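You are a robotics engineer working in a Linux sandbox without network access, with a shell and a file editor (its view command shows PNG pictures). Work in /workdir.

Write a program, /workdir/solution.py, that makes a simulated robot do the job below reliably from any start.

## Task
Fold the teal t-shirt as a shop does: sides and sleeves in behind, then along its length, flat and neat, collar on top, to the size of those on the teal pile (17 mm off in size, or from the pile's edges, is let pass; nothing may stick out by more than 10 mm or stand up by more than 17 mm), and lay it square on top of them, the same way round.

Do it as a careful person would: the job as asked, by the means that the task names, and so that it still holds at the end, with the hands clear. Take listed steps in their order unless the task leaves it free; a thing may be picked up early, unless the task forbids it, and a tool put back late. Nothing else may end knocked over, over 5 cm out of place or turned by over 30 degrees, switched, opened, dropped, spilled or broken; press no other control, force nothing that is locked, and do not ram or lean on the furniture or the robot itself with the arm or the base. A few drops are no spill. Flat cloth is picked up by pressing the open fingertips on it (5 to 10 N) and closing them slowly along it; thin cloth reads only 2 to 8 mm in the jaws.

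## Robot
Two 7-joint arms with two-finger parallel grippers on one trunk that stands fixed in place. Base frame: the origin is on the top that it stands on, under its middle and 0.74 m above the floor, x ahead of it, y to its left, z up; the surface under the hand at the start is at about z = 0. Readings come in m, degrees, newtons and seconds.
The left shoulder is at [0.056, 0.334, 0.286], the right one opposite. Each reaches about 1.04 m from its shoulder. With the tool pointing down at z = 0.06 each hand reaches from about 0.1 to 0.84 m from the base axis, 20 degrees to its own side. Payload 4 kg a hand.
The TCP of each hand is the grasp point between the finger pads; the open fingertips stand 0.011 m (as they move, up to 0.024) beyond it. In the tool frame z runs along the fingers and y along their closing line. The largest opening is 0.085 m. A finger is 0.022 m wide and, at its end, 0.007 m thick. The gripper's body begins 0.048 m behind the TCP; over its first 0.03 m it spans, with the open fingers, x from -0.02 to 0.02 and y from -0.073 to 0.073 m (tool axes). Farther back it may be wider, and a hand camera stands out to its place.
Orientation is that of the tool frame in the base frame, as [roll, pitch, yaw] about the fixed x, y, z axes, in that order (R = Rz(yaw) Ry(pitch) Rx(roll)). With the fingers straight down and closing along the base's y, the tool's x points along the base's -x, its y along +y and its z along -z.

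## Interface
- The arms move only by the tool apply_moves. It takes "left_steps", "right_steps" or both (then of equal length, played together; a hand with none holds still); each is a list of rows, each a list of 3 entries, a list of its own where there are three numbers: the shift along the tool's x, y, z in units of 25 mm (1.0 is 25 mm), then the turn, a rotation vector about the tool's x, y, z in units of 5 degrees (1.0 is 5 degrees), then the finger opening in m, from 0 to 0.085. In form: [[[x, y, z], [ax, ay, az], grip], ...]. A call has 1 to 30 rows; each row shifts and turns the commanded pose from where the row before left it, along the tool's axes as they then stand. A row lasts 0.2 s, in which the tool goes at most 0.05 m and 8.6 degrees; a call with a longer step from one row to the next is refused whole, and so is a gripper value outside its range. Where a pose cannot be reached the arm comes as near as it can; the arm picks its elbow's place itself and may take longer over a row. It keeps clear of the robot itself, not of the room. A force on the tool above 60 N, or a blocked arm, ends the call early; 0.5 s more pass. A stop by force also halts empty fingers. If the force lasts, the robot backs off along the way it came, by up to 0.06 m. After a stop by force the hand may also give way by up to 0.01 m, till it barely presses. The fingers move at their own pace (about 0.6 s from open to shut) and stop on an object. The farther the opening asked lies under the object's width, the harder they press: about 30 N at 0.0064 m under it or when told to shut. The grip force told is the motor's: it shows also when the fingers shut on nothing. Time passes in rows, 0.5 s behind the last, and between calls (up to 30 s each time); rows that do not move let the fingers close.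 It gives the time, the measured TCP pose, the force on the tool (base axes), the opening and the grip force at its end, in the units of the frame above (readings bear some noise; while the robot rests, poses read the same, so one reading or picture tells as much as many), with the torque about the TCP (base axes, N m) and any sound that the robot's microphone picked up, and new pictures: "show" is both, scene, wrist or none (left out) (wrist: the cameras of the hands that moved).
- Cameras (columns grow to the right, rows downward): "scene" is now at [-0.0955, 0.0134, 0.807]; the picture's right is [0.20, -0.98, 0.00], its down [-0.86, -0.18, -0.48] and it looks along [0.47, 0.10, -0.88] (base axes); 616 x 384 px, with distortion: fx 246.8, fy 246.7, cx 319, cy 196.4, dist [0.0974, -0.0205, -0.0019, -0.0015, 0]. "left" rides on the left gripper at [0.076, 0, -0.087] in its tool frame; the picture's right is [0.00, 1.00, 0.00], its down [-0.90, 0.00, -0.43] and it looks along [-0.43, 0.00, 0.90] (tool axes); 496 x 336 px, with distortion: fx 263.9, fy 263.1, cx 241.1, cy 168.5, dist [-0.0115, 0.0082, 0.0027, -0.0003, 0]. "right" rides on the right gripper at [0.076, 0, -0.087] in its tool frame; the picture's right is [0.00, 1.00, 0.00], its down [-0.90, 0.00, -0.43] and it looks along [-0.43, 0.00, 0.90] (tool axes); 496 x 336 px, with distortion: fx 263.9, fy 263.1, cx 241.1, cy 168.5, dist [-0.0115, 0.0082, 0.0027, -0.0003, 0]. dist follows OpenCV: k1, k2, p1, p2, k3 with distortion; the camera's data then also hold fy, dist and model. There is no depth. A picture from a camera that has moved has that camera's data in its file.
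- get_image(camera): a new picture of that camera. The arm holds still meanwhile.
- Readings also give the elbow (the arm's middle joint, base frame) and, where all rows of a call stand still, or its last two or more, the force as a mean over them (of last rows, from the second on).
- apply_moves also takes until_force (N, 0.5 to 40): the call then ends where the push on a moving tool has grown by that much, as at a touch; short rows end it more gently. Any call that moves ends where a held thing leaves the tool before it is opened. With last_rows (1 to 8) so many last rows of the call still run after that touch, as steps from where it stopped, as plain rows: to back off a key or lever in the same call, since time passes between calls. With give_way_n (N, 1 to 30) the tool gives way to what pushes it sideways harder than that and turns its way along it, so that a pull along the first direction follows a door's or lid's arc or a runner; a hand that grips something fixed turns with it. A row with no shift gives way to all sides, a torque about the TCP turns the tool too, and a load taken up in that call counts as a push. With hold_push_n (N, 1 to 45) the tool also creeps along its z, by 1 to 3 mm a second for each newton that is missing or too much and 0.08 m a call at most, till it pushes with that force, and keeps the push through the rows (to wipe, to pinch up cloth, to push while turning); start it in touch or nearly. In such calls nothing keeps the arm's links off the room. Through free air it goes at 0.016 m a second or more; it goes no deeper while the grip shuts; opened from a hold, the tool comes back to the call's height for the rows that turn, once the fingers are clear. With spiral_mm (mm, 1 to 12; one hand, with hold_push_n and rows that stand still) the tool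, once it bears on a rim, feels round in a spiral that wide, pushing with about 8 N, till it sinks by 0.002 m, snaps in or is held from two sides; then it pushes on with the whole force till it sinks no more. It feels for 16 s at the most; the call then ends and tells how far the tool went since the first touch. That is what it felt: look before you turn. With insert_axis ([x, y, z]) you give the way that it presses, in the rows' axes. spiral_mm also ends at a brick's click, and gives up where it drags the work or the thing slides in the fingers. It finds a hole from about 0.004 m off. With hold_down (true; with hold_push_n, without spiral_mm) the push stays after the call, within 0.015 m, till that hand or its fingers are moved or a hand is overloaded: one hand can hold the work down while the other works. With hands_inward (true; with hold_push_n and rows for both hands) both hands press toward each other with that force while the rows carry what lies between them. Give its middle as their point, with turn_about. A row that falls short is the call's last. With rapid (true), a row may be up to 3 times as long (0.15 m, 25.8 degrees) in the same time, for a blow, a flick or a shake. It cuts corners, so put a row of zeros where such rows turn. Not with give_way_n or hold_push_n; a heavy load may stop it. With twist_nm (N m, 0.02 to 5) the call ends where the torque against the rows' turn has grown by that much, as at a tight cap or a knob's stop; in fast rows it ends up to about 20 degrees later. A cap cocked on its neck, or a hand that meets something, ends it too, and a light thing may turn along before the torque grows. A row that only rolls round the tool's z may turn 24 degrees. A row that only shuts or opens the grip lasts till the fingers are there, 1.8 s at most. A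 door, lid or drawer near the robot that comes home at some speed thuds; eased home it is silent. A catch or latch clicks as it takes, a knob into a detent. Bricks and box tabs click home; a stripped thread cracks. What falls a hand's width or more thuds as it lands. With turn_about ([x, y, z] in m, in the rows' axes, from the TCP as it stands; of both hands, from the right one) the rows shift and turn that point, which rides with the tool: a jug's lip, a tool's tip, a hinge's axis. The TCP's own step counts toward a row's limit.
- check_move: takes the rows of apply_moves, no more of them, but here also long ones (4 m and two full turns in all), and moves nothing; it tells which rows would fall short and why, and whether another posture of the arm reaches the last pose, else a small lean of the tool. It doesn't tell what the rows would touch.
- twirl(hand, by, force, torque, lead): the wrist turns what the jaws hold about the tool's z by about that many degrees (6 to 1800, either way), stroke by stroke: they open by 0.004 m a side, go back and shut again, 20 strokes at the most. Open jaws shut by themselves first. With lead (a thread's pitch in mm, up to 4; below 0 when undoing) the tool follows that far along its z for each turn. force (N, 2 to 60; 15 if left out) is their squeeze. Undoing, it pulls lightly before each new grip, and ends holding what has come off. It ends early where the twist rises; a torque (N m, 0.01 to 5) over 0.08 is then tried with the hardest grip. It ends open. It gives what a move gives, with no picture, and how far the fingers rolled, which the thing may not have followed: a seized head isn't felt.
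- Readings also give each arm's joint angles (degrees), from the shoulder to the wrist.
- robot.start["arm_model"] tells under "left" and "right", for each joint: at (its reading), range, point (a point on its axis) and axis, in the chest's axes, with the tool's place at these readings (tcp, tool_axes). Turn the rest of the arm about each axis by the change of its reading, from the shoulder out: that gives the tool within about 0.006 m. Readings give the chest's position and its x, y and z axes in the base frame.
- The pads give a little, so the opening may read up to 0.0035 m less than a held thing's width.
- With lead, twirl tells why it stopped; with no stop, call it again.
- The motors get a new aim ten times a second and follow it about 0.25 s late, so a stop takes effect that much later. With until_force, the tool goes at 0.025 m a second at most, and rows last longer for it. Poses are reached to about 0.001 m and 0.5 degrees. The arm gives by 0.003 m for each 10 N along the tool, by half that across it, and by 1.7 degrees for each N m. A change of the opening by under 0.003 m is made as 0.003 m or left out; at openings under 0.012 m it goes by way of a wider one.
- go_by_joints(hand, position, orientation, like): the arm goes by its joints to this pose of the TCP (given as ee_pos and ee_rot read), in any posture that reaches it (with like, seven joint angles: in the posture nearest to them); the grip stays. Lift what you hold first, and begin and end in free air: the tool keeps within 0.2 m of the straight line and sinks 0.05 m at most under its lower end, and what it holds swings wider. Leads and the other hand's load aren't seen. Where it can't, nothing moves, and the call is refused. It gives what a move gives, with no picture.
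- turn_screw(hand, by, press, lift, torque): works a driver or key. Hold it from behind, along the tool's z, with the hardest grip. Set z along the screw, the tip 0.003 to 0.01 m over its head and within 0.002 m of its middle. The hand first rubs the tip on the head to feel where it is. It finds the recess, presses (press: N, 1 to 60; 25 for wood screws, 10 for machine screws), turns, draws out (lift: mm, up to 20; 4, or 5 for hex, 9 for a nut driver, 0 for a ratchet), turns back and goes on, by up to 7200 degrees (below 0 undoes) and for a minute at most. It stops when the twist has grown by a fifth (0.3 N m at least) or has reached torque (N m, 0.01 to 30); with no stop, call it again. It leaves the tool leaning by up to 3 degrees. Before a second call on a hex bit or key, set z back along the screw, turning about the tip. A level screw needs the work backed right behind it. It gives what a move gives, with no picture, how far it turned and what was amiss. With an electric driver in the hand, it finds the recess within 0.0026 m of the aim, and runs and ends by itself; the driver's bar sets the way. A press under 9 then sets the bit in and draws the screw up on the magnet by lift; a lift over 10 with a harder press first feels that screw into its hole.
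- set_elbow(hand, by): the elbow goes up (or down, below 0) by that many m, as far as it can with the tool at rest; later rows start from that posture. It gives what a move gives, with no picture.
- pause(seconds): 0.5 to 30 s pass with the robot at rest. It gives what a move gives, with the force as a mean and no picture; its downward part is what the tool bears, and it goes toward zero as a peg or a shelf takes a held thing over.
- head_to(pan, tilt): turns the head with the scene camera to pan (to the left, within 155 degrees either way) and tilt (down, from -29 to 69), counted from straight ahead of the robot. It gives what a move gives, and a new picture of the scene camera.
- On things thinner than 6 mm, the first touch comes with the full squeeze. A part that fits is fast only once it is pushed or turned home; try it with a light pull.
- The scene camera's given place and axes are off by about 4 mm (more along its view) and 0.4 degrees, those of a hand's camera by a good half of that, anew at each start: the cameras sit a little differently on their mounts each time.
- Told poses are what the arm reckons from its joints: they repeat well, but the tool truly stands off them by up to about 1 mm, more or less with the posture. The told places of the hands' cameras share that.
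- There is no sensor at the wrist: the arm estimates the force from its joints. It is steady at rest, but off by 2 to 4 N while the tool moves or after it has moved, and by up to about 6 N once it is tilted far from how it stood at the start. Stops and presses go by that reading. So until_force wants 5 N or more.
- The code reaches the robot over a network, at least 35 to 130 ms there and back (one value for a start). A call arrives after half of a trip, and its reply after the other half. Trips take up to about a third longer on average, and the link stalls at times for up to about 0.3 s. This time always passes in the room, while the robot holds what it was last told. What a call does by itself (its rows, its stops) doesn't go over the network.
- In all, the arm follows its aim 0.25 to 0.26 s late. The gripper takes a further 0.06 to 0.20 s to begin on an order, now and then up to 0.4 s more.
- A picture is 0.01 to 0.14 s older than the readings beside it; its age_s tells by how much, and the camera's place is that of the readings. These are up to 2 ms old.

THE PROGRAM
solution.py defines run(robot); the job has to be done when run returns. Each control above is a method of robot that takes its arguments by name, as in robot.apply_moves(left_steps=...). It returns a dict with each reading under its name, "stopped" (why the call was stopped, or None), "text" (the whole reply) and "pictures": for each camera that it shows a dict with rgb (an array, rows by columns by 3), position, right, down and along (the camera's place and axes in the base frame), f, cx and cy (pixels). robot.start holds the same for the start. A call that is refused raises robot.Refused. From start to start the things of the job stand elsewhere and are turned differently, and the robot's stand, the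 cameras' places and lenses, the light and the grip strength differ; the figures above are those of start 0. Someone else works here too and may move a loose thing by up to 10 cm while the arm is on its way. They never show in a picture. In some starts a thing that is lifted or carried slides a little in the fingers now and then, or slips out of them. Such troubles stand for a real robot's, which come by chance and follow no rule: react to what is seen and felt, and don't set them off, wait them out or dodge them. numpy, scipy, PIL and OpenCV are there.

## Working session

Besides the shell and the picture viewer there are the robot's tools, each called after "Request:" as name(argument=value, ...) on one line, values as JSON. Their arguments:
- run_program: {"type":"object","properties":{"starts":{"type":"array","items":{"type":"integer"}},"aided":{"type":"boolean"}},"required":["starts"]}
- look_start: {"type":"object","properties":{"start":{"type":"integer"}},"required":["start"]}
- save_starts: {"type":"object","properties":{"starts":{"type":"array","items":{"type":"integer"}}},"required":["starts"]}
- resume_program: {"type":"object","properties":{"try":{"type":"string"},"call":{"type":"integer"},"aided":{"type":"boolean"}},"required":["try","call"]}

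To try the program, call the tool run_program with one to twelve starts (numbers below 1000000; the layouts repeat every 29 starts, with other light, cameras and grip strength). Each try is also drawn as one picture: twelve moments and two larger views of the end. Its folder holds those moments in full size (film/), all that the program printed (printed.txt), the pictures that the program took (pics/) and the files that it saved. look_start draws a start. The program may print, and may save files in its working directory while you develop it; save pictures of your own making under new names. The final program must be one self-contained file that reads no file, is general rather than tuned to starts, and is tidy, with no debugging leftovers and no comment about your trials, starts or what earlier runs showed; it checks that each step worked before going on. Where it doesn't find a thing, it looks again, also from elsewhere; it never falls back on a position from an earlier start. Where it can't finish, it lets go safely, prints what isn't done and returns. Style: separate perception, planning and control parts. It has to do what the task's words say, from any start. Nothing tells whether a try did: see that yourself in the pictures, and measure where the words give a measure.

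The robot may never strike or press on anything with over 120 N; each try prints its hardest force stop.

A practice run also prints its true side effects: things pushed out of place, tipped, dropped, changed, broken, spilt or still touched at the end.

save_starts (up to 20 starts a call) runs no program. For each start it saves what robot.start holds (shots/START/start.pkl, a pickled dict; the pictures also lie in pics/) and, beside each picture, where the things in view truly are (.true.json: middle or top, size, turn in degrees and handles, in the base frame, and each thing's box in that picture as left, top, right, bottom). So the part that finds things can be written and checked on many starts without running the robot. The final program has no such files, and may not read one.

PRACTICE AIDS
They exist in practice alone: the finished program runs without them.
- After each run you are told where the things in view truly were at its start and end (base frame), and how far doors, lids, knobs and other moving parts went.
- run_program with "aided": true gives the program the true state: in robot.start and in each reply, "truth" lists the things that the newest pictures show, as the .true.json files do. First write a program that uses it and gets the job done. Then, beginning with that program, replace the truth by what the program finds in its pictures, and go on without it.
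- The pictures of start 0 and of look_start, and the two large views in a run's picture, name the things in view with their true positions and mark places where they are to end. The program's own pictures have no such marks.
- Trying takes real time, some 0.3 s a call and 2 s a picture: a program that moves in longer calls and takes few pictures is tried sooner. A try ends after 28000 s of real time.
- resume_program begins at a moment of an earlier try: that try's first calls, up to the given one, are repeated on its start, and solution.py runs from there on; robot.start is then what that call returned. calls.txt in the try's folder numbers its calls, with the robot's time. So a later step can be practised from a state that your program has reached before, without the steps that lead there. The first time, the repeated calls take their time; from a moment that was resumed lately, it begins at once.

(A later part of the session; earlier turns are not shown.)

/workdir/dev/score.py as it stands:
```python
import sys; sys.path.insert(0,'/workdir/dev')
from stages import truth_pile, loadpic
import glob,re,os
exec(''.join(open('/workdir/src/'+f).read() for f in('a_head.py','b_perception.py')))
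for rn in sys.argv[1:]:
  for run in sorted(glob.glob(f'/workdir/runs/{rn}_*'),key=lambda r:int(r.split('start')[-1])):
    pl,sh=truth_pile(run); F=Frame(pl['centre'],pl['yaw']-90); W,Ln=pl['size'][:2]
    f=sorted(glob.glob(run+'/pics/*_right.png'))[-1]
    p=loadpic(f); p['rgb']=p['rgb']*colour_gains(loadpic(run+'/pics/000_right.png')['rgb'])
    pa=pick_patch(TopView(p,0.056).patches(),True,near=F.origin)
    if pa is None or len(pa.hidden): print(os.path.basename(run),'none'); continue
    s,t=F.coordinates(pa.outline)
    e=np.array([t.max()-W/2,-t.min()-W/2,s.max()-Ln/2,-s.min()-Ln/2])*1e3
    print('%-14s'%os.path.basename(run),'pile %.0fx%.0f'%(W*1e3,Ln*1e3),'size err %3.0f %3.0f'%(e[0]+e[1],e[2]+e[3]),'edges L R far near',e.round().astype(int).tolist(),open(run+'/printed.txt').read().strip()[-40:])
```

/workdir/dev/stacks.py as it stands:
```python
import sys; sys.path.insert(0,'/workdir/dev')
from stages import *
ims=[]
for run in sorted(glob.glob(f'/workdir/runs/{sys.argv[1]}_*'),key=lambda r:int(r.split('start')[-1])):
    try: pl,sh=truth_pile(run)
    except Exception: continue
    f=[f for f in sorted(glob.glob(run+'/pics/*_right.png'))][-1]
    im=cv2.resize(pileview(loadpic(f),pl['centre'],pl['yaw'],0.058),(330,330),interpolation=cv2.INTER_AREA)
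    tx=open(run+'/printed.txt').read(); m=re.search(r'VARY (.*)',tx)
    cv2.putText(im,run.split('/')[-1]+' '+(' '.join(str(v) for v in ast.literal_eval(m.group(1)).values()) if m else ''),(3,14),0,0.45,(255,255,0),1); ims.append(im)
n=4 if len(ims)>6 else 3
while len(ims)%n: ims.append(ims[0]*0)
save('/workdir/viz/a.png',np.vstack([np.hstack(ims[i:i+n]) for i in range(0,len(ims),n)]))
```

Request:
run_program(starts=[336,337,338,339,340,341,342,343,344,345,346,347])

```text
start 336: the program ran to its end; ended at 242 s after 109 calls; force stops 0; side effects: none; picture: runs/054_start336/film.png
truly, at the start (base frame, m): teal t-shirt middle [0.37, -0.014, 0.002], its own corners (two of the hem, then the upper outer ends) [[0.59, -0.194, 0.002], [0.611, 0.138, 0.002], [0.271, 0.245, 0.003], [0.24, -0.258, 0.003]], the middle of its top edge [0.167, -0.001, 0.002], 100% lying open; dye lot cards box middle [0.565, 0.385, 0.03], turned -90.0 degrees; folded teal t-shirt middle [0.493, -0.367, 0.031], turned 86.0 degrees; folded teal t-shirt middle [0.483, -0.366, 0.01], turned 84.0 degrees; purple shade leaf middle [0.386, 0.495, 0.016], turned -91.0 degrees; orange shade leaf middle [0.312, 0.495, 0.016], turned -89.0 degrees; leaf rest middle [0.275, 0.495, 0.007], turned -90.0 degrees; blue shade leaf middle [0.238, 0.495, 0.016], turned -93.0 degrees
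truly, at the end (base frame, m): teal t-shirt middle [0.497, -0.364, 0.053], its own corners (two of the hem, then the upper outer ends) [[0.411, -0.375, 0.052], [0.417, -0.326, 0.052], [0.437, -0.403, 0.055], [0.448, -0.304, 0.062]], the middle of its top edge [0.384, -0.364, 0.043], 27% lying open; dye lot cards box middle [0.565, 0.385, 0.03], turned -90.0 degrees; purple shade leaf middle [0.386, 0.495, 0.016], turned -91.0 degrees; folded teal t-shirt middle [0.493, -0.367, 0.031], turned 86.0 degrees; orange shade leaf middle [0.312, 0.495, 0.016], turned -89.0 degrees; folded teal t-shirt middle [0.483, -0.366, 0.01], turned 84.0 degrees; leaf rest middle [0.275, 0.495, 0.007], turned -90.0 degrees; blue shade leaf middle [0.238, 0.495, 0.016], turned -93.0 degrees; yellow shade leaf middle [0.164, 0.495, 0.016], turned -88.0 degrees
The shirt lies folded on the pile.

start 337: the program ran to its end; ended at 238 s after 109 calls; force stops 0; side effects: none; picture: runs/054_start337/film.png
truly, at the start (base frame, m): teal t-shirt middle [0.391, 0.002, 0.002], its own corners (two of the hem, then the upper outer ends) [[0.611, -0.179, 0.002], [0.633, 0.153, 0.002], [0.293, 0.262, 0.003], [0.26, -0.242, 0.003]], the middle of its top edge [0.188, 0.015, 0.002], 100% lying open; folded teal t-shirt middle [0.39, -0.396, 0.031], turned 78.0 degrees; folded teal t-shirt middle [0.38, -0.394, 0.01], turned 75.0 degrees; dye lot cards box middle [0.615, 0.385, 0.03], turned -90.0 degrees
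truly, at the end (base frame, m): teal t-shirt middle [0.389, -0.4, 0.054], its own corners (two of the hem, then the upper outer ends) [[0.283, -0.414, 0.052], [0.307, -0.343, 0.045], [0.328, -0.418, 0.057], [0.359, -0.333, 0.062]], the middle of its top edge [0.277, -0.385, 0.042], 27% lying open; purple shade leaf middle [0.436, 0.495, 0.016], turned -91.0 degrees; orange shade leaf middle [0.362, 0.495, 0.016], turned -89.0 degrees; dye lot cards box middle [0.615, 0.385, 0.03], turned -90.0 degrees; folded teal t-shirt middle [0.39, -0.396, 0.031], turned 78.0 degrees; leaf rest middle [0.325, 0.495, 0.007], turned -90.0 degrees; blue shade leaf middle [0.288, 0.495, 0.016], turned -93.0 degrees; folded teal t-shirt middle [0.38, -0.394, 0.01], turned 75.0 degrees; yellow shade leaf middle [0.214, 0.495, 0.016], turned -88.0 degrees
The shirt lies folded on the pile.

start 338: the program ran to its end; ended at 262 s after 117 calls; force stops 0; side effects: none; picture: runs/054_start338/film.png
truly, at the start (base frame, m): teal t-shirt middle [0.332, 0.0, 0.002], its own corners (two of the hem, then the upper outer ends) [[0.57, -0.158, 0.002], [0.557, 0.175, 0.002], [0.208, 0.247, 0.003], [0.227, -0.257, 0.003]], the middle of its top edge [0.129, -0.008, 0.002], 100% lying open; dye lot cards box middle [0.565, 0.385, 0.03], turned -90.0 degrees; folded teal t-shirt middle [0.363, -0.4, 0.031], turned 92.0 degrees; folded teal t-shirt middle [0.352, -0.405, 0.01], turned 90.0 degrees; purple shade leaf middle [0.386, 0.495, 0.016], turned -91.0 degrees; orange shade leaf middle [0.312, 0.495, 0.016], turned -89.0 degrees
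truly, at the end (base frame, m): teal t-shirt middle [0.364, -0.394, 0.053], its own corners (two of the hem, then the upper outer ends) [[0.264, -0.423, 0.048], [0.279, -0.352, 0.056], [0.323, -0.343, 0.057], [0.321, -0.345, 0.059]], the middle of its top edge [0.25, -0.41, 0.042], 28% lying open; dye lot cards box middle [0.565, 0.385, 0.03], turned -90.0 degrees; purple shade leaf middle [0.386, 0.495, 0.016], turned -91.0 degrees; folded teal t-shirt middle [0.363, -0.4, 0.031], turned 92.0 degrees; orange shade leaf middle [0.312, 0.495, 0.016], turned -89.0 degrees; folded teal t-shirt middle [0.352, -0.405, 0.01], turned 90.0 degrees; leaf rest middle [0.275, 0.495, 0.007], turned -90.0 degrees; blue shade leaf middle [0.238, 0.495, 0.016], turned -93.0 degrees; yellow shade leaf middle [0.164, 0.495, 0.016], turned -88.0 degrees
The shirt lies folded on the pile.

start 339: the program ran to its end; ended at 253 s after 113 calls; force stops 0; side effects: none; picture: runs/054_start339/film.png
truly, at the start (base frame, m): teal t-shirt middle [0.469, 0.003, 0.002], its own corners (two of the hem, then the upper outer ends) [[0.699, -0.165, 0.002], [0.702, 0.168, 0.002], [0.356, 0.256, 0.003], [0.352, -0.248, 0.003]], the middle of its top edge [0.266, 0.004, 0.002], 100% lying open; dye lot cards box middle [0.615, 0.385, 0.03], turned -90.0 degrees; folded teal t-shirt middle [0.496, -0.412, 0.031], turned 85.0 degrees; purple shade leaf middle [0.436, 0.495, 0.016], turned -91.0 degrees; orange shade leaf middle [0.362, 0.495, 0.016], turned -89.0 degrees; folded teal t-shirt middle [0.487, -0.41, 0.01], turned 82.0 degrees; leaf rest middle [0.325, 0.495, 0.007], turned -90.0 degrees; blue shade leaf middle [0.288, 0.495, 0.016], turned -93.0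 degrees
truly, at the end (base frame, m): teal t-shirt middle [0.5, -0.412, 0.052], its own corners (two of the hem, then the upper outer ends) [[0.393, -0.439, 0.045], [0.416, -0.365, 0.046], [0.433, -0.443, 0.051], [0.457, -0.346, 0.058]], the middle of its top edge [0.383, -0.412, 0.042], 28% lying open; purple shade leaf middle [0.436, 0.495, 0.016], turned -91.0 degrees; orange shade leaf middle [0.362, 0.495, 0.016], turned -89.0 degrees; folded teal t-shirt middle [0.497, -0.412, 0.031], turned 85.0 degrees; dye lot cards box middle [0.615, 0.385, 0.03], turned -90.0 degrees; leaf rest middle [0.325, 0.495, 0.007], turned -90.0 degrees; blue shade leaf middle [0.288, 0.495, 0.016], turned -93.0 degrees; folded teal t-shirt middle [0.487, -0.41, 0.01], turned 82.0 degrees; yellow shade leaf middle [0.214, 0.495, 0.016], turned -88.0 degrees
The shirt lies folded on the pile.

start 340: the program ran to its end; ended at 254 s after 109 calls; force stops 0; side effects: none; picture: runs/054_start340/film.png
truly, at the start (base frame, m): teal t-shirt middle [0.338, -0.015, 0.002], its own corners (two of the hem, then the upper outer ends) [[0.576, -0.173, 0.002], [0.563, 0.16, 0.002], [0.214, 0.232, 0.003], [0.233, -0.272, 0.003]], the middle of its top edge [0.135, -0.023, 0.002], 100% lying open; folded teal t-shirt middle [0.48, -0.388, 0.031], turned 87.0 degrees; folded teal t-shirt middle [0.47, -0.388, 0.01], turned 84.0 degrees; dye lot cards box middle [0.565, 0.385, 0.03], turned -90.0 degrees; purple shade leaf middle [0.386, 0.495, 0.016], turned -91.0 degrees
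truly, at the end (base frame, m): teal t-shirt middle [0.484, -0.391, 0.054], its own corners (two of the hem, then the upper outer ends) [[0.395, -0.397, 0.049], [0.413, -0.361, 0.049], [0.42, -0.416, 0.055], [0.433, -0.338, 0.058]], the middle of its top edge [0.365, -0.4, 0.041], 29% lying open; dye lot cards box middle [0.565, 0.385, 0.03], turned -90.0 degrees; purple shade leaf middle [0.386, 0.495, 0.016], turned -91.0 degrees; folded teal t-shirt middle [0.481, -0.388, 0.031], turned 87.0 degrees; orange shade leaf middle [0.312, 0.495, 0.016], turned -89.0 degrees; folded teal t-shirt middle [0.47, -0.388, 0.01], turned 84.0 degrees; leaf rest middle [0.275, 0.495, 0.007], turned -90.0 degrees; blue shade leaf middle [0.238, 0.495, 0.016], turned -93.0 degrees; yellow shade leaf middle [0.164, 0.495, 0.016], turned -88.0 degrees
The shirt lies folded on the pile.

start 341: the program ran to its end; ended at 239 s after 109 calls; force stops 0; side effects: none; picture: runs/054_start341/film.png
truly, at the start (base frame, m): teal t-shirt middle [0.373, -0.019, 0.002], its own corners (two of the hem, then the upper outer ends) [[0.601, -0.19, 0.002], [0.607, 0.143, 0.002], [0.263, 0.235, 0.003], [0.254, -0.269, 0.003]], the middle of its top edge [0.17, -0.015, 0.002], 100% lying open; folded teal t-shirt middle [0.485, -0.362, 0.031], turned 75.0 degrees; folded teal t-shirt middle [0.475, -0.362, 0.01], turned 73.0 degrees; dye lot cards box middle [0.565, 0.385, 0.03], turned -90.0 degrees
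truly, at the end (base frame, m): teal t-shirt middle [0.484, -0.363, 0.053], its own corners (two of the hem, then the upper outer ends) [[0.395, -0.382, 0.043], [0.42, -0.327, 0.049], [0.44, -0.36, 0.059], [0.436, -0.303, 0.06]], the middle of its top edge [0.368, -0.336, 0.035], 29% lying open; dye lot cards box middle [0.565, 0.385, 0.03], turned -90.0 degrees; purple shade leaf middle [0.386, 0.495, 0.016], turned -91.0 degrees; folded teal t-shirt middle [0.485, -0.362, 0.031], turned 75.0 degrees; orange shade leaf middle [0.312, 0.495, 0.016], turned -89.0 degrees; folded teal t-shirt middle [0.475, -0.362, 0.01], turned 73.0 degrees; leaf rest middle [0.275, 0.495, 0.007], turned -90.0 degrees; blue shade leaf middle [0.238, 0.495, 0.016], turned -93.0 degrees; yellow shade leaf middle [0.164, 0.495, 0.016], turned -88.0 degrees
The shirt lies folded on the pile.

start 342: the program ran to its end; ended at 242 s after 109 calls; force stops 0; side effects: none; picture: runs/054_start342/film.png
truly, at the start (base frame, m): teal t-shirt middle [0.36, 0.061, 0.002], its own corners (two of the hem, then the upper outer ends) [[0.59, -0.108, 0.002], [0.593, 0.225, 0.002], [0.248, 0.314, 0.003], [0.242, -0.19, 0.003]], the middle of its top edge [0.157, 0.063, 0.002], 100% lying open; folded teal t-shirt middle [0.408, -0.325, 0.031], turned 90.0 degrees; folded teal t-shirt middle [0.398, -0.328, 0.01], turned 87.0 degrees; dye lot cards box middle [0.615, 0.435, 0.03], turned -90.0 degrees
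truly, at the end (base frame, m): teal t-shirt middle [0.408, -0.327, 0.053], its own corners (two of the hem, then the upper outer ends) [[0.307, -0.356, 0.05], [0.314, -0.277, 0.049], [0.342, -0.361, 0.053], [0.366, -0.272, 0.062]], the middle of its top edge [0.297, -0.331, 0.043], 28% lying open; folded teal t-shirt middle [0.408, -0.325, 0.031], turned 90.0 degrees; dye lot cards box middle [0.615, 0.435, 0.03], turned -90.0 degrees; purple shade leaf middle [0.436, 0.545, 0.016], turned -91.0 degrees; folded teal t-shirt middle [0.398, -0.328, 0.01], turned 87.0 degrees; orange shade leaf middle [0.362, 0.545, 0.016], turned -89.0 degrees; leaf rest middle [0.325, 0.545, 0.007], turned -90.0 degrees; blue shade leaf middle [0.288, 0.545, 0.016], turned -93.0 degrees; yellow shade leaf middle [0.214, 0.545, 0.016], turned -88.0 degrees
The shirt lies folded on the pile.

start 343: the program ran to its end; ended at 273 s after 125 calls; force stops 0; side effects: none; picture: runs/054_start343/film.png
truly, at the start (base frame, m): teal t-shirt middle [0.366, -0.016, 0.002], its own corners (two of the hem, then the upper outer ends) [[0.596, -0.185, 0.002], [0.599, 0.148, 0.002], [0.254, 0.238, 0.003], [0.249, -0.267, 0.003]], the middle of its top edge [0.163, -0.014, 0.002], 100% lying open; folded teal t-shirt middle [0.45, -0.4, 0.031], turned 98.0 degrees; folded teal t-shirt middle [0.438, -0.41, 0.01], turned 96.0 degrees; dye lot cards box middle [0.565, 0.385, 0.03], turned -90.0 degrees
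truly, at the end (base frame, m): teal t-shirt middle [0.45, -0.399, 0.053], its own corners (two of the hem, then the upper outer ends) [[0.37, -0.432, 0.053], [0.366, -0.353, 0.055], [0.397, -0.408, 0.054], [0.388, -0.39, 0.063]], the middle of its top edge [0.341, -0.439, 0.041], 29% lying open; dye lot cards box middle [0.565, 0.385, 0.03], turned -90.0 degrees; purple shade leaf middle [0.386, 0.495, 0.016], turned -91.0 degrees; folded teal t-shirt middle [0.45, -0.4, 0.031], turned 98.0 degrees; orange shade leaf middle [0.312, 0.495, 0.016], turned -89.0 degrees; folded teal t-shirt middle [0.438, -0.41, 0.01], turned 96.0 degrees; leaf rest middle [0.275, 0.495, 0.007], turned -90.0 degrees; blue shade leaf middle [0.238, 0.495, 0.016], turned -93.0 degrees; yellow shade leaf middle [0.164, 0.495, 0.016], turned -88.0 degrees
The shirt lies folded on the pile.

start 344: the program ran to its end; ended at 258 s after 115 calls; force stops 0; side effects: none; picture: runs/054_start344/film.png
truly, at the start (base frame, m): teal t-shirt middle [0.399, -0.001, 0.002], its own corners (two of the hem, then the upper outer ends) [[0.645, -0.145, 0.002], [0.614, 0.186, 0.002], [0.262, 0.24, 0.003], [0.308, -0.262, 0.003]], the middle of its top edge [0.197, -0.019, 0.002], 100% lying open; dye lot cards box middle [0.565, 0.385, 0.03], turned -90.0 degrees; folded teal t-shirt middle [0.439, -0.364, 0.031], turned 100.0 degrees; folded teal t-shirt middle [0.428, -0.376, 0.01], turned 98.0 degrees; purple shade leaf middle [0.386, 0.495, 0.016], turned -91.0 degrees; orange shade leaf middle [0.312, 0.495, 0.016], turned -89.0 degrees; leaf rest middle [0.275, 0.495, 0.007], turned -90.0 degrees; blue shade leaf middle [0.238, 0.495, 0.016], turned -93.0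 degrees
truly, at the end (base frame, m): teal t-shirt middle [0.44, -0.362, 0.053], its own corners (two of the hem, then the upper outer ends) [[0.354, -0.4, 0.049], [0.344, -0.353, 0.049], [0.39, -0.415, 0.056], [0.379, -0.315, 0.058]], the middle of its top edge [0.329, -0.386, 0.042], 27% lying open; dye lot cards box middle [0.565, 0.385, 0.03], turned -90.0 degrees; purple shade leaf middle [0.386, 0.495, 0.016], turned -91.0 degrees; folded teal t-shirt middle [0.439, -0.364, 0.031], turned 100.0 degrees; orange shade leaf middle [0.312, 0.495, 0.016], turned -89.0 degrees; folded teal t-shirt middle [0.428, -0.376, 0.01], turned 98.0 degrees; leaf rest middle [0.275, 0.495, 0.007], turned -90.0 degrees; blue shade leaf middle [0.238, 0.495, 0.016], turned -93.0 degrees; yellow shade leaf middle [0.164, 0.495, 0.016], turned -88.0 degrees
The shirt lies folded on the pile.

start 345: the program ran to its end; ended at 274 s after 121 calls; force stops 0; side effects: none; picture: runs/054_start345/film.png
truly, at the start (base frame, m): teal t-shirt middle [0.329, -0.019, 0.002], its own corners (two of the hem, then the upper outer ends) [[0.568, -0.175, 0.002], [0.553, 0.157, 0.002], [0.203, 0.228, 0.003], [0.226, -0.277, 0.003]], the middle of its top edge [0.126, -0.029, 0.002], 100% lying open; folded teal t-shirt middle [0.504, -0.401, 0.031], turned 91.0 degrees; dye lot cards box middle [0.565, 0.385, 0.03], turned -90.0 degrees; folded teal t-shirt middle [0.494, -0.405, 0.01], turned 89.0 degrees; purple shade leaf middle [0.386, 0.495, 0.016], turned -91.0 degrees; orange shade leaf middle [0.312, 0.495, 0.016], turned -89.0 degrees
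truly, at the end (base frame, m): teal t-shirt middle [0.51, -0.404, 0.053], its own corners (two of the hem, then the upper outer ends) [[0.44, -0.447, 0.047], [0.438, -0.388, 0.05], [0.434, -0.424, 0.049], [0.451, -0.373, 0.06]], the middle of its top edge [0.395, -0.418, 0.043], 29% lying open; dye lot cards box middle [0.565, 0.385, 0.03], turned -90.0 degrees; purple shade leaf middle [0.386, 0.495, 0.016], turned -91.0 degrees; folded teal t-shirt middle [0.504, -0.401, 0.031], turned 91.0 degrees; orange shade leaf middle [0.312, 0.495, 0.016], turned -89.0 degrees; folded teal t-shirt middle [0.494, -0.405, 0.01], turned 89.0 degrees; leaf rest middle [0.275, 0.495, 0.007], turned -90.0 degrees; blue shade leaf middle [0.238, 0.495, 0.016], turned -93.0 degrees; yellow shade leaf middle [0.164, 0.495, 0.016], turned -88.0 degrees
The shirt lies folded on the pile.

start 346: the program ran to its end; ended at 268 s after 125 calls; force stops 0; side effects: none; picture: runs/054_start346/film.png
truly, at the start (base frame, m): teal t-shirt middle [0.276, 0.031, 0.002], its own corners (two of the hem, then the upper outer ends) [[0.509, -0.134, 0.002], [0.506, 0.199, 0.002], [0.159, 0.282, 0.003], [0.163, -0.222, 0.003]], the middle of its top edge [0.073, 0.03, 0.002], 100% lying open; dye lot cards box middle [0.465, 0.435, 0.03], turned -90.0 degrees; folded teal t-shirt middle [0.285, -0.353, 0.031], turned 93.0 degrees; folded teal t-shirt middle [0.274, -0.359, 0.01], turned 91.0 degrees; purple shade leaf middle [0.286, 0.545, 0.016], turned -91.0 degrees
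truly, at the end (base frame, m): teal t-shirt middle [0.288, -0.357, 0.053], its own corners (two of the hem, then the upper outer ends) [[0.192, -0.401, 0.046], [0.193, -0.326, 0.052], [0.266, -0.346, 0.059], [0.241, -0.313, 0.058]], the middle of its top edge [0.18, -0.382, 0.043], 28% lying open; dye lot cards box middle [0.465, 0.435, 0.03], turned -90.0 degrees; folded teal t-shirt middle [0.285, -0.354, 0.031], turned 93.0 degrees; folded teal t-shirt middle [0.273, -0.359, 0.01], turned 91.0 degrees; purple shade leaf middle [0.286, 0.545, 0.016], turned -91.0 degrees; orange shade leaf middle [0.212, 0.545, 0.016], turned -89.0 degrees; leaf rest middle [0.175, 0.545, 0.007], turned -90.0 degrees
The shirt lies folded on the pile.

start 347: the program ran to its end; ended at 250 s after 113 calls; force stops 0; side effects: none; picture: runs/054_start347/film.png
truly, at the start (base frame, m): teal t-shirt middle [0.403, -0.05, 0.002], its own corners (two of the hem, then the upper outer ends) [[0.623, -0.231, 0.002], [0.645, 0.101, 0.002], [0.305, 0.21, 0.003], [0.272, -0.294, 0.003]], the middle of its top edge [0.2, -0.036, 0.002], 100% lying open; folded teal t-shirt middle [0.564, -0.399, 0.031], turned 85.0 degrees; folded teal t-shirt middle [0.554, -0.398, 0.01], turned 82.0 degrees; dye lot cards box middle [0.615, 0.335, 0.03], turned -90.0 degrees; purple shade leaf middle [0.436, 0.445, 0.016], turned -91.0 degrees; orange shade leaf middle [0.362, 0.445, 0.016], turned -89.0 degrees; leaf rest middle [0.325, 0.445, 0.007], turned -90.0 degrees; blue shade leaf middle [0.288, 0.445, 0.016], turned -93.0 degrees
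truly, at the end (base frame, m): teal t-shirt middle [0.569, -0.399, 0.054], its own corners (two of the hem, then the upper outer ends) [[0.472, -0.424, 0.047], [0.484, -0.343, 0.043], [0.515, -0.407, 0.058], [0.53, -0.336, 0.061]], the middle of its top edge [0.457, -0.402, 0.043], 27% lying open; purple shade leaf middle [0.436, 0.445, 0.016], turned -91.0 degrees; orange shade leaf middle [0.362, 0.445, 0.016], turned -89.0 degrees; leaf rest middle [0.325, 0.445, 0.007], turned -90.0 degrees; folded teal t-shirt middle [0.565, -0.399, 0.031], turned 85.0 degrees; dye lot cards box middle [0.615, 0.335, 0.03], turned -90.0 degrees; blue shade leaf middle [0.288, 0.445, 0.016], turned -93.0 degrees; folded teal t-shirt middle [0.554, -0.398, 0.01], turned 82.0 degrees; yellow shade leaf middle [0.214, 0.445, 0.016], turned -88.0 degrees; back cover middle [0.41, 0.68, 0.036], turned -90.0 degrees; leaflet middle [0.609, 0.68, 0.133], turned -90.0 degrees; cover rest middle [0.41, 0.68, 0.007], turned -90.0 degrees; binding jig middle [0.305, 0.68, 0.032], turned -90.0 degrees
The shirt lies folded on the pile.
```

```bash
cd /workdir && python3 dev/score.py 054; python3 dev/prof.py 054; python3 dev/stacks.py 054
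```

```text
054_start336   pile 189x229 size err  -0   1 edges L R far near [5, -6, 1, 0] The shirt lies folded on the pile.
054_start337   pile 189x229 size err   0   0 edges L R far near [1, -1, -2, 3] The shirt lies folded on the pile.
054_start338   pile 189x229 size err   4   3 edges L R far near [9, -5, -2, 5] The shirt lies folded on the pile.
054_start339   pile 189x229 size err   2   6 edges L R far near [3, -1, 3, 3] The shirt lies folded on the pile.
054_start340   pile 189x229 size err   7  -0 edges L R far near [0, 7, -1, 0] The shirt lies folded on the pile.
054_start341   pile 189x229 size err   6  -5 edges L R far near [-1, 8, 1, -6] The shirt lies folded on the pile.
054_start342   pile 189x229 size err   9  -4 edges L R far near [5, 4, 0, -4] The shirt lies folded on the pile.
054_start343   pile 189x229 size err   4   2 edges L R far near [-3, 6, 3, -1] The shirt lies folded on the pile.
054_start344   pile 189x229 size err   4   1 edges L R far near [2, 2, -2, 3] The shirt lies folded on the pile.
054_start345   pile 189x229 size err   5   4 edges L R far near [-5, 10, 6, -2] The shirt lies folded on the pile.
054_start346   pile 189x229 size err   2   1 edges L R far near [-3, 5, -2, 3] The shirt lies folded on the pile.
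054_start347   pile 189x229 size err   3   2 edges L R far near [2, 1, 1, 1] The shirt lies folded on the pile.
054_start336   L 100 101  97  90  88  88  87 R  90  90  89  86  85  83  84 far 112 115 116 near 117 114 yaw -1.4 off   3 top - 
054_start337   L  93  93  88  84  82  81  80 R  86  89  91  90  88  87  88 far 108 111 107 near 107  97 yaw -2.2 off  -1 top - 
054_start338   L 103 104 104 102  98  92  90 R  86  91  86  83  82  81  81 far 110 113 110 near 121 117 yaw -1.0 off   7 top - 
054_start339   L  99  98  93  90  86  83  83 R  94  94  94  91  87  84  84 far 114 117 112 near 119 109 yaw -0.8 off   0 top - 
054_start340   L  93  94  91  87  85  84  79 R 100 101 101  99  95  90  87 far 110 114 111 near 110 107 yaw  0.0 off  -4 top - 
054_start341   L  94  94  91  89  86  83  81 R 103 103 101  97  91  89  89 far 111 116 114 near 110 108 yaw  0.6 off  -4 top - 
054_start342   L 100  99  94  90  85  82  82 R  98 100  99  96  92  90  91 far 113 115 112 near 112 109 yaw -1.7 off  -2 top - 
054_start343   L  91  92  90  91  90  87  83 R  99 100 101  99  97  92  88 far 113 117 115 near 109 100 yaw  0.6 off  -4 top - 
054_start344   L  96  96  95  93  88  85  84 R  95  97  94  90  86  85  85 far 110 113 111 near 117 113 yaw -0.2 off   0 top - 
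054_start345   L  86  87  89  87  83  78  78 R  93 103 102 100  99  94  91 far 112 119 120 near 105 103 yaw -0.8 off  -7 top - 
054_start346   L  91  92  92  91  89  88  89 R  99 100  99  98  98  94  93 far 109 113 110 near 116 108 yaw  0.5 off  -3 top - 
054_start347   L  95  97  95  91  87  85  84 R  93  96  96  95  92  91  91 far 110 115 114 near 115 112 yaw -1.6 off  -1 top - 
mean [95, 96, 93, 90, 87, 85, 83, 95, 97, 96, 94, 91, 88, 87, 111, 115, 113, 113, 108, -1, -1]
sd   [4.5, 4.4, 4.1, 4.2, 4.0, 3.5, 3.6, 5.2, 4.8, 5.1, 5.4, 5.4, 4.1, 3.5, 1.6, 2.1, 3.3, 4.8, 5.5, 0.9, 3.6]
```

View /workdir/viz/a.png

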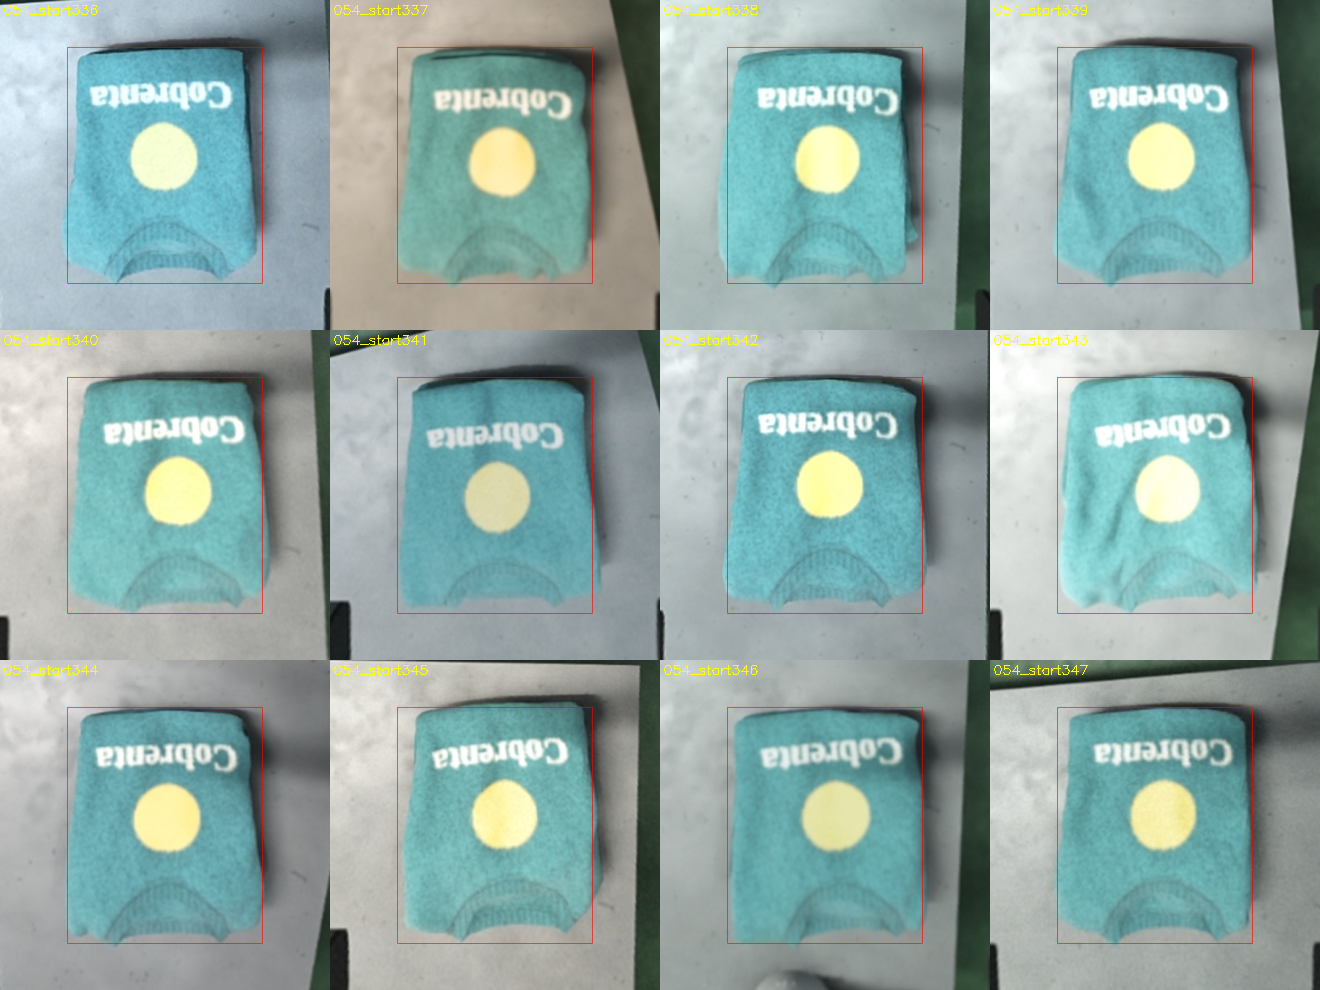

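Request:
run_program(starts=[348,349,350,351,352,4107,25113,77020,310555,901234])

```text
start 348: the program ran to its end; ended at 256 s after 115 calls; force stops 0; side effects: none; picture: runs/055_start348/film.png
truly, at the start (base frame, m): teal t-shirt middle [0.376, 0.048, 0.002], its own corners (two of the hem, then the upper outer ends) [[0.608, -0.117, 0.002], [0.607, 0.216, 0.002], [0.26, 0.299, 0.003], [0.262, -0.205, 0.003]], the middle of its top edge [0.173, 0.047, 0.002], 100% lying open; dye lot cards box middle [0.615, 0.435, 0.03], turned -90.0 degrees; folded teal t-shirt middle [0.528, -0.328, 0.031], turned 85.0 degrees; folded teal t-shirt middle [0.518, -0.327, 0.01], turned 83.0 degrees; purple shade leaf middle [0.436, 0.545, 0.016], turned -91.0 degrees; orange shade leaf middle [0.362, 0.545, 0.016], turned -89.0 degrees; leaf rest middle [0.325, 0.545, 0.007], turned -90.0 degrees; blue shade leaf middle [0.288, 0.545, 0.016], turned -93.0 degrees
truly, at the end (base frame, m): teal t-shirt middle [0.531, -0.329, 0.052], its own corners (two of the hem, then the upper outer ends) [[0.439, -0.353, 0.049], [0.444, -0.293, 0.048], [0.486, -0.369, 0.052], [0.472, -0.285, 0.056]], the middle of its top edge [0.417, -0.315, 0.043], 29% lying open; folded teal t-shirt middle [0.529, -0.328, 0.031], turned 85.0 degrees; dye lot cards box middle [0.615, 0.435, 0.03], turned -90.0 degrees; purple shade leaf middle [0.436, 0.545, 0.016], turned -91.0 degrees; folded teal t-shirt middle [0.518, -0.327, 0.01], turned 83.0 degrees; orange shade leaf middle [0.362, 0.545, 0.016], turned -89.0 degrees; leaf rest middle [0.325, 0.545, 0.007], turned -90.0 degrees; blue shade leaf middle [0.288, 0.545, 0.016], turned -93.0 degrees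; yellow shade leaf middle [0.214, 0.545, 0.016], turned -88.0 degrees
The shirt lies folded on the pile.

start 349: the program ran to its end; ended at 255 s after 113 calls; force stops 0; side effects: none; picture: runs/055_start349/film.png
truly, at the start (base frame, m): teal t-shirt middle [0.399, 0.039, 0.002], its own corners (two of the hem, then the upper outer ends) [[0.636, -0.12, 0.002], [0.625, 0.212, 0.002], [0.276, 0.287, 0.003], [0.292, -0.217, 0.003]], the middle of its top edge [0.196, 0.032, 0.002], 100% lying open; dye lot cards box middle [0.565, 0.435, 0.03], turned -90.0 degrees; folded teal t-shirt middle [0.38, -0.352, 0.031], turned 91.0 degrees; folded teal t-shirt middle [0.37, -0.356, 0.01], turned 88.0 degrees; purple shade leaf middle [0.386, 0.545, 0.016], turned -91.0 degrees; orange shade leaf middle [0.312, 0.545, 0.016], turned -89.0 degrees; leaf rest middle [0.275, 0.545, 0.007], turned -90.0 degrees
truly, at the end (base frame, m): teal t-shirt middle [0.384, -0.352, 0.052], its own corners (two of the hem, then the upper outer ends) [[0.298, -0.38, 0.049], [0.305, -0.311, 0.045], [0.331, -0.378, 0.056], [0.325, -0.319, 0.057]], the middle of its top edge [0.269, -0.358, 0.043], 29% lying open; dye lot cards box middle [0.565, 0.435, 0.03], turned -90.0 degrees; folded teal t-shirt middle [0.381, -0.352, 0.031], turned 91.0 degrees; purple shade leaf middle [0.386, 0.545, 0.016], turned -91.0 degrees; folded teal t-shirt middle [0.37, -0.356, 0.01], turned 88.0 degrees; orange shade leaf middle [0.312, 0.545, 0.016], turned -89.0 degrees; leaf rest middle [0.275, 0.545, 0.007], turned -90.0 degrees; blue shade leaf middle [0.238, 0.545, 0.016], turned -93.0 degrees; yellow shade leaf middle [0.164, 0.545, 0.016], turned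 -88.0 degrees
The shirt lies folded on the pile.

start 350: the program ran to its end; ended at 255 s after 117 calls; force stops 0; side effects: none; picture: runs/055_start350/film.png
truly, at the start (base frame, m): teal t-shirt middle [0.395, -0.007, 0.002], its own corners (two of the hem, then the upper outer ends) [[0.64, -0.152, 0.002], [0.611, 0.18, 0.002], [0.258, 0.235, 0.003], [0.304, -0.268, 0.003]], the middle of its top edge [0.193, -0.025, 0.002], 100% lying open; folded teal t-shirt middle [0.501, -0.336, 0.031], turned 91.0 degrees; dye lot cards box middle [0.565, 0.385, 0.03], turned -90.0 degrees; folded teal t-shirt middle [0.491, -0.34, 0.01], turned 88.0 degrees; purple shade leaf middle [0.386, 0.495, 0.016], turned -91.0 degrees; orange shade leaf middle [0.312, 0.495, 0.016], turned -89.0 degrees
truly, at the end (base frame, m): teal t-shirt middle [0.505, -0.334, 0.054], its own corners (two of the hem, then the upper outer ends) [[0.408, -0.374, 0.045], [0.427, -0.289, 0.046], [0.446, -0.326, 0.062], [0.447, -0.298, 0.06]], the middle of its top edge [0.392, -0.335, 0.043], 28% lying open; dye lot cards box middle [0.565, 0.385, 0.03], turned -90.0 degrees; purple shade leaf middle [0.386, 0.495, 0.016], turned -91.0 degrees; folded teal t-shirt middle [0.502, -0.336, 0.031], turned 91.0 degrees; orange shade leaf middle [0.312, 0.495, 0.016], turned -89.0 degrees; folded teal t-shirt middle [0.491, -0.34, 0.01], turned 88.0 degrees; leaf rest middle [0.275, 0.495, 0.007], turned -90.0 degrees; blue shade leaf middle [0.238, 0.495, 0.016], turned -93.0 degrees; yellow shade leaf middle [0.164, 0.495, 0.016], turned -88.0 degrees
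The shirt lies folded on the pile.

start 351: the program ran to its end; ended at 244 s after 109 calls; force stops 0; side effects: none; picture: runs/055_start351/film.png
truly, at the start (base frame, m): teal t-shirt middle [0.398, -0.01, 0.002], its own corners (two of the hem, then the upper outer ends) [[0.619, -0.19, 0.002], [0.639, 0.143, 0.002], [0.298, 0.249, 0.003], [0.268, -0.255, 0.003]], the middle of its top edge [0.195, 0.002, 0.002], 100% lying open; folded teal t-shirt middle [0.511, -0.411, 0.031], turned 90.0 degrees; folded teal t-shirt middle [0.501, -0.413, 0.01], turned 87.0 degrees; dye lot cards box middle [0.565, 0.385, 0.03], turned -90.0 degrees; purple shade leaf middle [0.386, 0.495, 0.016], turned -91.0 degrees
truly, at the end (base frame, m): teal t-shirt middle [0.519, -0.412, 0.053], its own corners (two of the hem, then the upper outer ends) [[0.431, -0.425, 0.049], [0.425, -0.383, 0.047], [0.469, -0.412, 0.052], [0.465, -0.349, 0.057]], the middle of its top edge [0.406, -0.422, 0.043], 27% lying open; dye lot cards box middle [0.565, 0.385, 0.03], turned -90.0 degrees; purple shade leaf middle [0.386, 0.495, 0.016], turned -91.0 degrees; folded teal t-shirt middle [0.512, -0.411, 0.031], turned 90.0 degrees; orange shade leaf middle [0.312, 0.495, 0.016], turned -89.0 degrees; folded teal t-shirt middle [0.501, -0.413, 0.01], turned 87.0 degrees; leaf rest middle [0.275, 0.495, 0.007], turned -90.0 degrees; blue shade leaf middle [0.238, 0.495, 0.016], turned -93.0 degrees; yellow shade leaf middle [0.164, 0.495, 0.016], turned -88.0 degrees
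The shirt lies folded on the pile.

start 352: the program ran to its end; ended at 255 s after 113 calls; force stops 0; side effects: none; picture: runs/055_start352/film.png
truly, at the start (base frame, m): teal t-shirt middle [0.405, 0.04, 0.002], its own corners (two of the hem, then the upper outer ends) [[0.646, -0.113, 0.002], [0.626, 0.219, 0.002], [0.276, 0.285, 0.003], [0.305, -0.219, 0.003]], the middle of its top edge [0.202, 0.028, 0.002], 100% lying open; dye lot cards box middle [0.615, 0.435, 0.03], turned -90.0 degrees; purple shade leaf middle [0.436, 0.545, 0.016], turned -91.0 degrees; folded teal t-shirt middle [0.517, -0.342, 0.031], turned 98.0 degrees; orange shade leaf middle [0.362, 0.545, 0.016], turned -89.0 degrees; folded teal t-shirt middle [0.506, -0.353, 0.01], turned 96.0 degrees; leaf rest middle [0.325, 0.545, 0.007], turned -90.0 degrees; blue shade leaf middle [0.288, 0.545, 0.016], turned -93.0 degrees
truly, at the end (base frame, m): teal t-shirt middle [0.518, -0.339, 0.053], its own corners (two of the hem, then the upper outer ends) [[0.42, -0.392, 0.044], [0.43, -0.319, 0.051], [0.459, -0.385, 0.058], [0.464, -0.283, 0.062]], the middle of its top edge [0.41, -0.369, 0.043], 27% lying open; folded teal t-shirt middle [0.517, -0.342, 0.031], turned 99.0 degrees; dye lot cards box middle [0.615, 0.435, 0.03], turned -90.0 degrees; purple shade leaf middle [0.436, 0.545, 0.016], turned -91.0 degrees; folded teal t-shirt middle [0.506, -0.353, 0.01], turned 96.0 degrees; orange shade leaf middle [0.362, 0.545, 0.016], turned -89.0 degrees; leaf rest middle [0.325, 0.545, 0.007], turned -90.0 degrees; blue shade leaf middle [0.288, 0.545, 0.016], turned -93.0 degrees; yellow shade leaf middle [0.214, 0.545, 0.016], turned -88.0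 degrees
The shirt lies folded on the pile.

start 4107: the program ran to its end; ended at 301 s after 135 calls; force stops 0; side effects: none; picture: runs/055_start4107/film.png
truly, at the start (base frame, m): teal t-shirt middle [0.391, 0.002, 0.002], its own corners (two of the hem, then the upper outer ends) [[0.611, -0.179, 0.002], [0.633, 0.153, 0.002], [0.293, 0.262, 0.003], [0.26, -0.242, 0.003]], the middle of its top edge [0.188, 0.015, 0.002], 100% lying open; folded teal t-shirt middle [0.39, -0.396, 0.031], turned 78.0 degrees; folded teal t-shirt middle [0.38, -0.394, 0.01], turned 75.0 degrees; dye lot cards box middle [0.615, 0.385, 0.03], turned -90.0 degrees; purple shade leaf middle [0.436, 0.495, 0.016], turned -91.0 degrees
truly, at the end (base frame, m): teal t-shirt middle [0.392, -0.401, 0.053], its own corners (two of the hem, then the upper outer ends) [[0.294, -0.418, 0.045], [0.318, -0.339, 0.051], [0.337, -0.404, 0.056], [0.345, -0.351, 0.06]], the middle of its top edge [0.277, -0.403, 0.043], 29% lying open; purple shade leaf middle [0.436, 0.495, 0.016], turned -91.0 degrees; orange shade leaf middle [0.362, 0.495, 0.016], turned -89.0 degrees; dye lot cards box middle [0.615, 0.385, 0.03], turned -90.0 degrees; folded teal t-shirt middle [0.39, -0.396, 0.031], turned 78.0 degrees; leaf rest middle [0.325, 0.495, 0.007], turned -90.0 degrees; blue shade leaf middle [0.288, 0.495, 0.016], turned -93.0 degrees; folded teal t-shirt middle [0.38, -0.394, 0.01], turned 75.0 degrees; yellow shade leaf middle [0.214, 0.495, 0.016], turned -88.0 degrees
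The shirt lies folded on the pile.

start 25113: the program ran to its end; ended at 273 s after 128 calls; force stops 0; side effects: none; picture: runs/055_start25113/film.png
truly, at the start (base frame, m): teal t-shirt middle [0.403, -0.05, 0.002], its own corners (two of the hem, then the upper outer ends) [[0.623, -0.231, 0.002], [0.645, 0.101, 0.002], [0.305, 0.21, 0.003], [0.272, -0.294, 0.003]], the middle of its top edge [0.2, -0.036, 0.002], 100% lying open; folded teal t-shirt middle [0.564, -0.399, 0.031], turned 85.0 degrees; folded teal t-shirt middle [0.554, -0.398, 0.01], turned 82.0 degrees; dye lot cards box middle [0.615, 0.335, 0.03], turned -90.0 degrees; purple shade leaf middle [0.436, 0.445, 0.016], turned -91.0 degrees; orange shade leaf middle [0.362, 0.445, 0.016], turned -89.0 degrees; leaf rest middle [0.325, 0.445, 0.007], turned -90.0 degrees
truly, at the end (base frame, m): teal t-shirt middle [0.575, -0.399, 0.052], its own corners (two of the hem, then the upper outer ends) [[0.489, -0.421, 0.049], [0.506, -0.37, 0.048], [0.5, -0.444, 0.052], [0.527, -0.331, 0.056]], the middle of its top edge [0.451, -0.389, 0.043], 29% lying open; purple shade leaf middle [0.436, 0.445, 0.016], turned -91.0 degrees; orange shade leaf middle [0.362, 0.445, 0.016], turned -89.0 degrees; folded teal t-shirt middle [0.565, -0.399, 0.031], turned 85.0 degrees; folded teal t-shirt middle [0.554, -0.398, 0.01], turned 82.0 degrees; leaf rest middle [0.325, 0.445, 0.007], turned -90.0 degrees; blue shade leaf middle [0.288, 0.445, 0.016], turned -93.0 degrees; dye lot cards box middle [0.615, 0.335, 0.03], turned -90.0 degrees; yellow shade leaf middle [0.214, 0.445, 0.016], turned -88.0 degrees; back cover middle [0.41, 0.68, 0.036], turned -90.0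 degrees; leaflet middle [0.609, 0.68, 0.133], turned -90.0 degrees; cover rest middle [0.41, 0.68, 0.007], turned -90.0 degrees; binding jig middle [0.305, 0.68, 0.032], turned -90.0 degrees
Not done (the shirt measures 251 x 192 mm): square it with the pile

start 77020: the program ran to its end; ended at 251 s after 115 calls; force stops 0; side effects: none; picture: runs/055_start77020/film.png
truly, at the start (base frame, m): teal t-shirt middle [0.399, -0.001, 0.002], its own corners (two of the hem, then the upper outer ends) [[0.645, -0.146, 0.002], [0.614, 0.186, 0.002], [0.262, 0.24, 0.003], [0.307, -0.262, 0.003]], the middle of its top edge [0.197, -0.019, 0.002], 100% lying open; folded teal t-shirt middle [0.439, -0.364, 0.031], turned 100.0 degrees; folded teal t-shirt middle [0.428, -0.376, 0.01], turned 98.0 degrees; dye lot cards box middle [0.565, 0.385, 0.03], turned -90.0 degrees; purple shade leaf middle [0.386, 0.495, 0.016], turned -91.0 degrees; orange shade leaf middle [0.312, 0.495, 0.016], turned -89.0 degrees
truly, at the end (base frame, m): teal t-shirt middle [0.438, -0.362, 0.053], its own corners (two of the hem, then the upper outer ends) [[0.356, -0.405, 0.048], [0.347, -0.337, 0.048], [0.394, -0.387, 0.057], [0.366, -0.316, 0.059]], the middle of its top edge [0.328, -0.398, 0.041], 28% lying open; dye lot cards box middle [0.565, 0.385, 0.03], turned -90.0 degrees; purple shade leaf middle [0.386, 0.495, 0.016], turned -91.0 degrees; folded teal t-shirt middle [0.439, -0.364, 0.031], turned 100.0 degrees; orange shade leaf middle [0.312, 0.495, 0.016], turned -89.0 degrees; folded teal t-shirt middle [0.428, -0.376, 0.01], turned 98.0 degrees; leaf rest middle [0.275, 0.495, 0.007], turned -90.0 degrees; blue shade leaf middle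 [0.238, 0.495, 0.016], turned -93.0 degrees; yellow shade leaf middle [0.164, 0.495, 0.016], turned -88.0 degrees
The shirt lies folded on the pile.

start 310555: the program ran to its end; ended at 242 s after 109 calls; force stops 0; side effects: none; picture: runs/055_start310555/film.png
truly, at the start (base frame, m): teal t-shirt middle [0.36, 0.061, 0.002], its own corners (two of the hem, then the upper outer ends) [[0.59, -0.108, 0.002], [0.593, 0.225, 0.002], [0.248, 0.314, 0.003], [0.242, -0.19, 0.003]], the middle of its top edge [0.157, 0.063, 0.002], 100% lying open; folded teal t-shirt middle [0.408, -0.325, 0.031], turned 90.0 degrees; folded teal t-shirt middle [0.398, -0.328, 0.01], turned 87.0 degrees; dye lot cards box middle [0.615, 0.435, 0.03], turned -90.0 degrees; purple shade leaf middle [0.436, 0.545, 0.016], turned -91.0 degrees; orange shade leaf middle [0.362, 0.545, 0.016], turned -89.0 degrees
truly, at the end (base frame, m): teal t-shirt middle [0.411, -0.325, 0.053], its own corners (two of the hem, then the upper outer ends) [[0.331, -0.364, 0.052], [0.342, -0.308, 0.05], [0.36, -0.311, 0.058], [0.382, -0.315, 0.057]], the middle of its top edge [0.29, -0.331, 0.038], 29% lying open; folded teal t-shirt middle [0.408, -0.325, 0.031], turned 90.0 degrees; dye lot cards box middle [0.615, 0.435, 0.03], turned -90.0 degrees; purple shade leaf middle [0.436, 0.545, 0.016], turned -91.0 degrees; folded teal t-shirt middle [0.398, -0.328, 0.01], turned 87.0 degrees; orange shade leaf middle [0.362, 0.545, 0.016], turned -89.0 degrees; leaf rest middle [0.325, 0.545, 0.007], turned -90.0 degrees; blue shade leaf middle [0.288, 0.545, 0.016], turned -93.0 degrees; yellow shade leaf middle [0.214, 0.545, 0.016], turned -88.0 degrees
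The shirt lies folded on the pile.

start 901234: the program ran to its end; ended at 244 s after 113 calls; force stops 0; side effects: none; picture: runs/055_start901234/film.png
truly, at the start (base frame, m): teal t-shirt middle [0.399, 0.039, 0.002], its own corners (two of the hem, then the upper outer ends) [[0.636, -0.12, 0.002], [0.625, 0.212, 0.002], [0.276, 0.287, 0.003], [0.292, -0.217, 0.003]], the middle of its top edge [0.196, 0.032, 0.002], 100% lying open; folded teal t-shirt middle [0.38, -0.352, 0.031], turned 91.0 degrees; folded teal t-shirt middle [0.37, -0.356, 0.01], turned 88.0 degrees; dye lot cards box middle [0.565, 0.435, 0.03], turned -90.0 degrees; purple shade leaf middle [0.386, 0.545, 0.016], turned -91.0 degrees
truly, at the end (base frame, m): teal t-shirt middle [0.382, -0.354, 0.053], its own corners (two of the hem, then the upper outer ends) [[0.307, -0.375, 0.056], [0.288, -0.295, 0.046], [0.334, -0.392, 0.06], [0.319, -0.317, 0.058]], the middle of its top edge [0.274, -0.353, 0.043], 28% lying open; dye lot cards box middle [0.565, 0.435, 0.03], turned -90.0 degrees; folded teal t-shirt middle [0.38, -0.352, 0.031], turned 91.0 degrees; purple shade leaf middle [0.386, 0.545, 0.016], turned -91.0 degrees; folded teal t-shirt middle [0.37, -0.356, 0.01], turned 88.0 degrees; orange shade leaf middle [0.312, 0.545, 0.016], turned -89.0 degrees; leaf rest middle [0.275, 0.545, 0.007], turned -90.0 degrees; blue shade leaf middle [0.238, 0.545, 0.016], turned -93.0 degrees; yellow shade leaf middle [0.164, 0.545, 0.016], turned -88.0 degrees
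The shirt lies folded on the pile.
```

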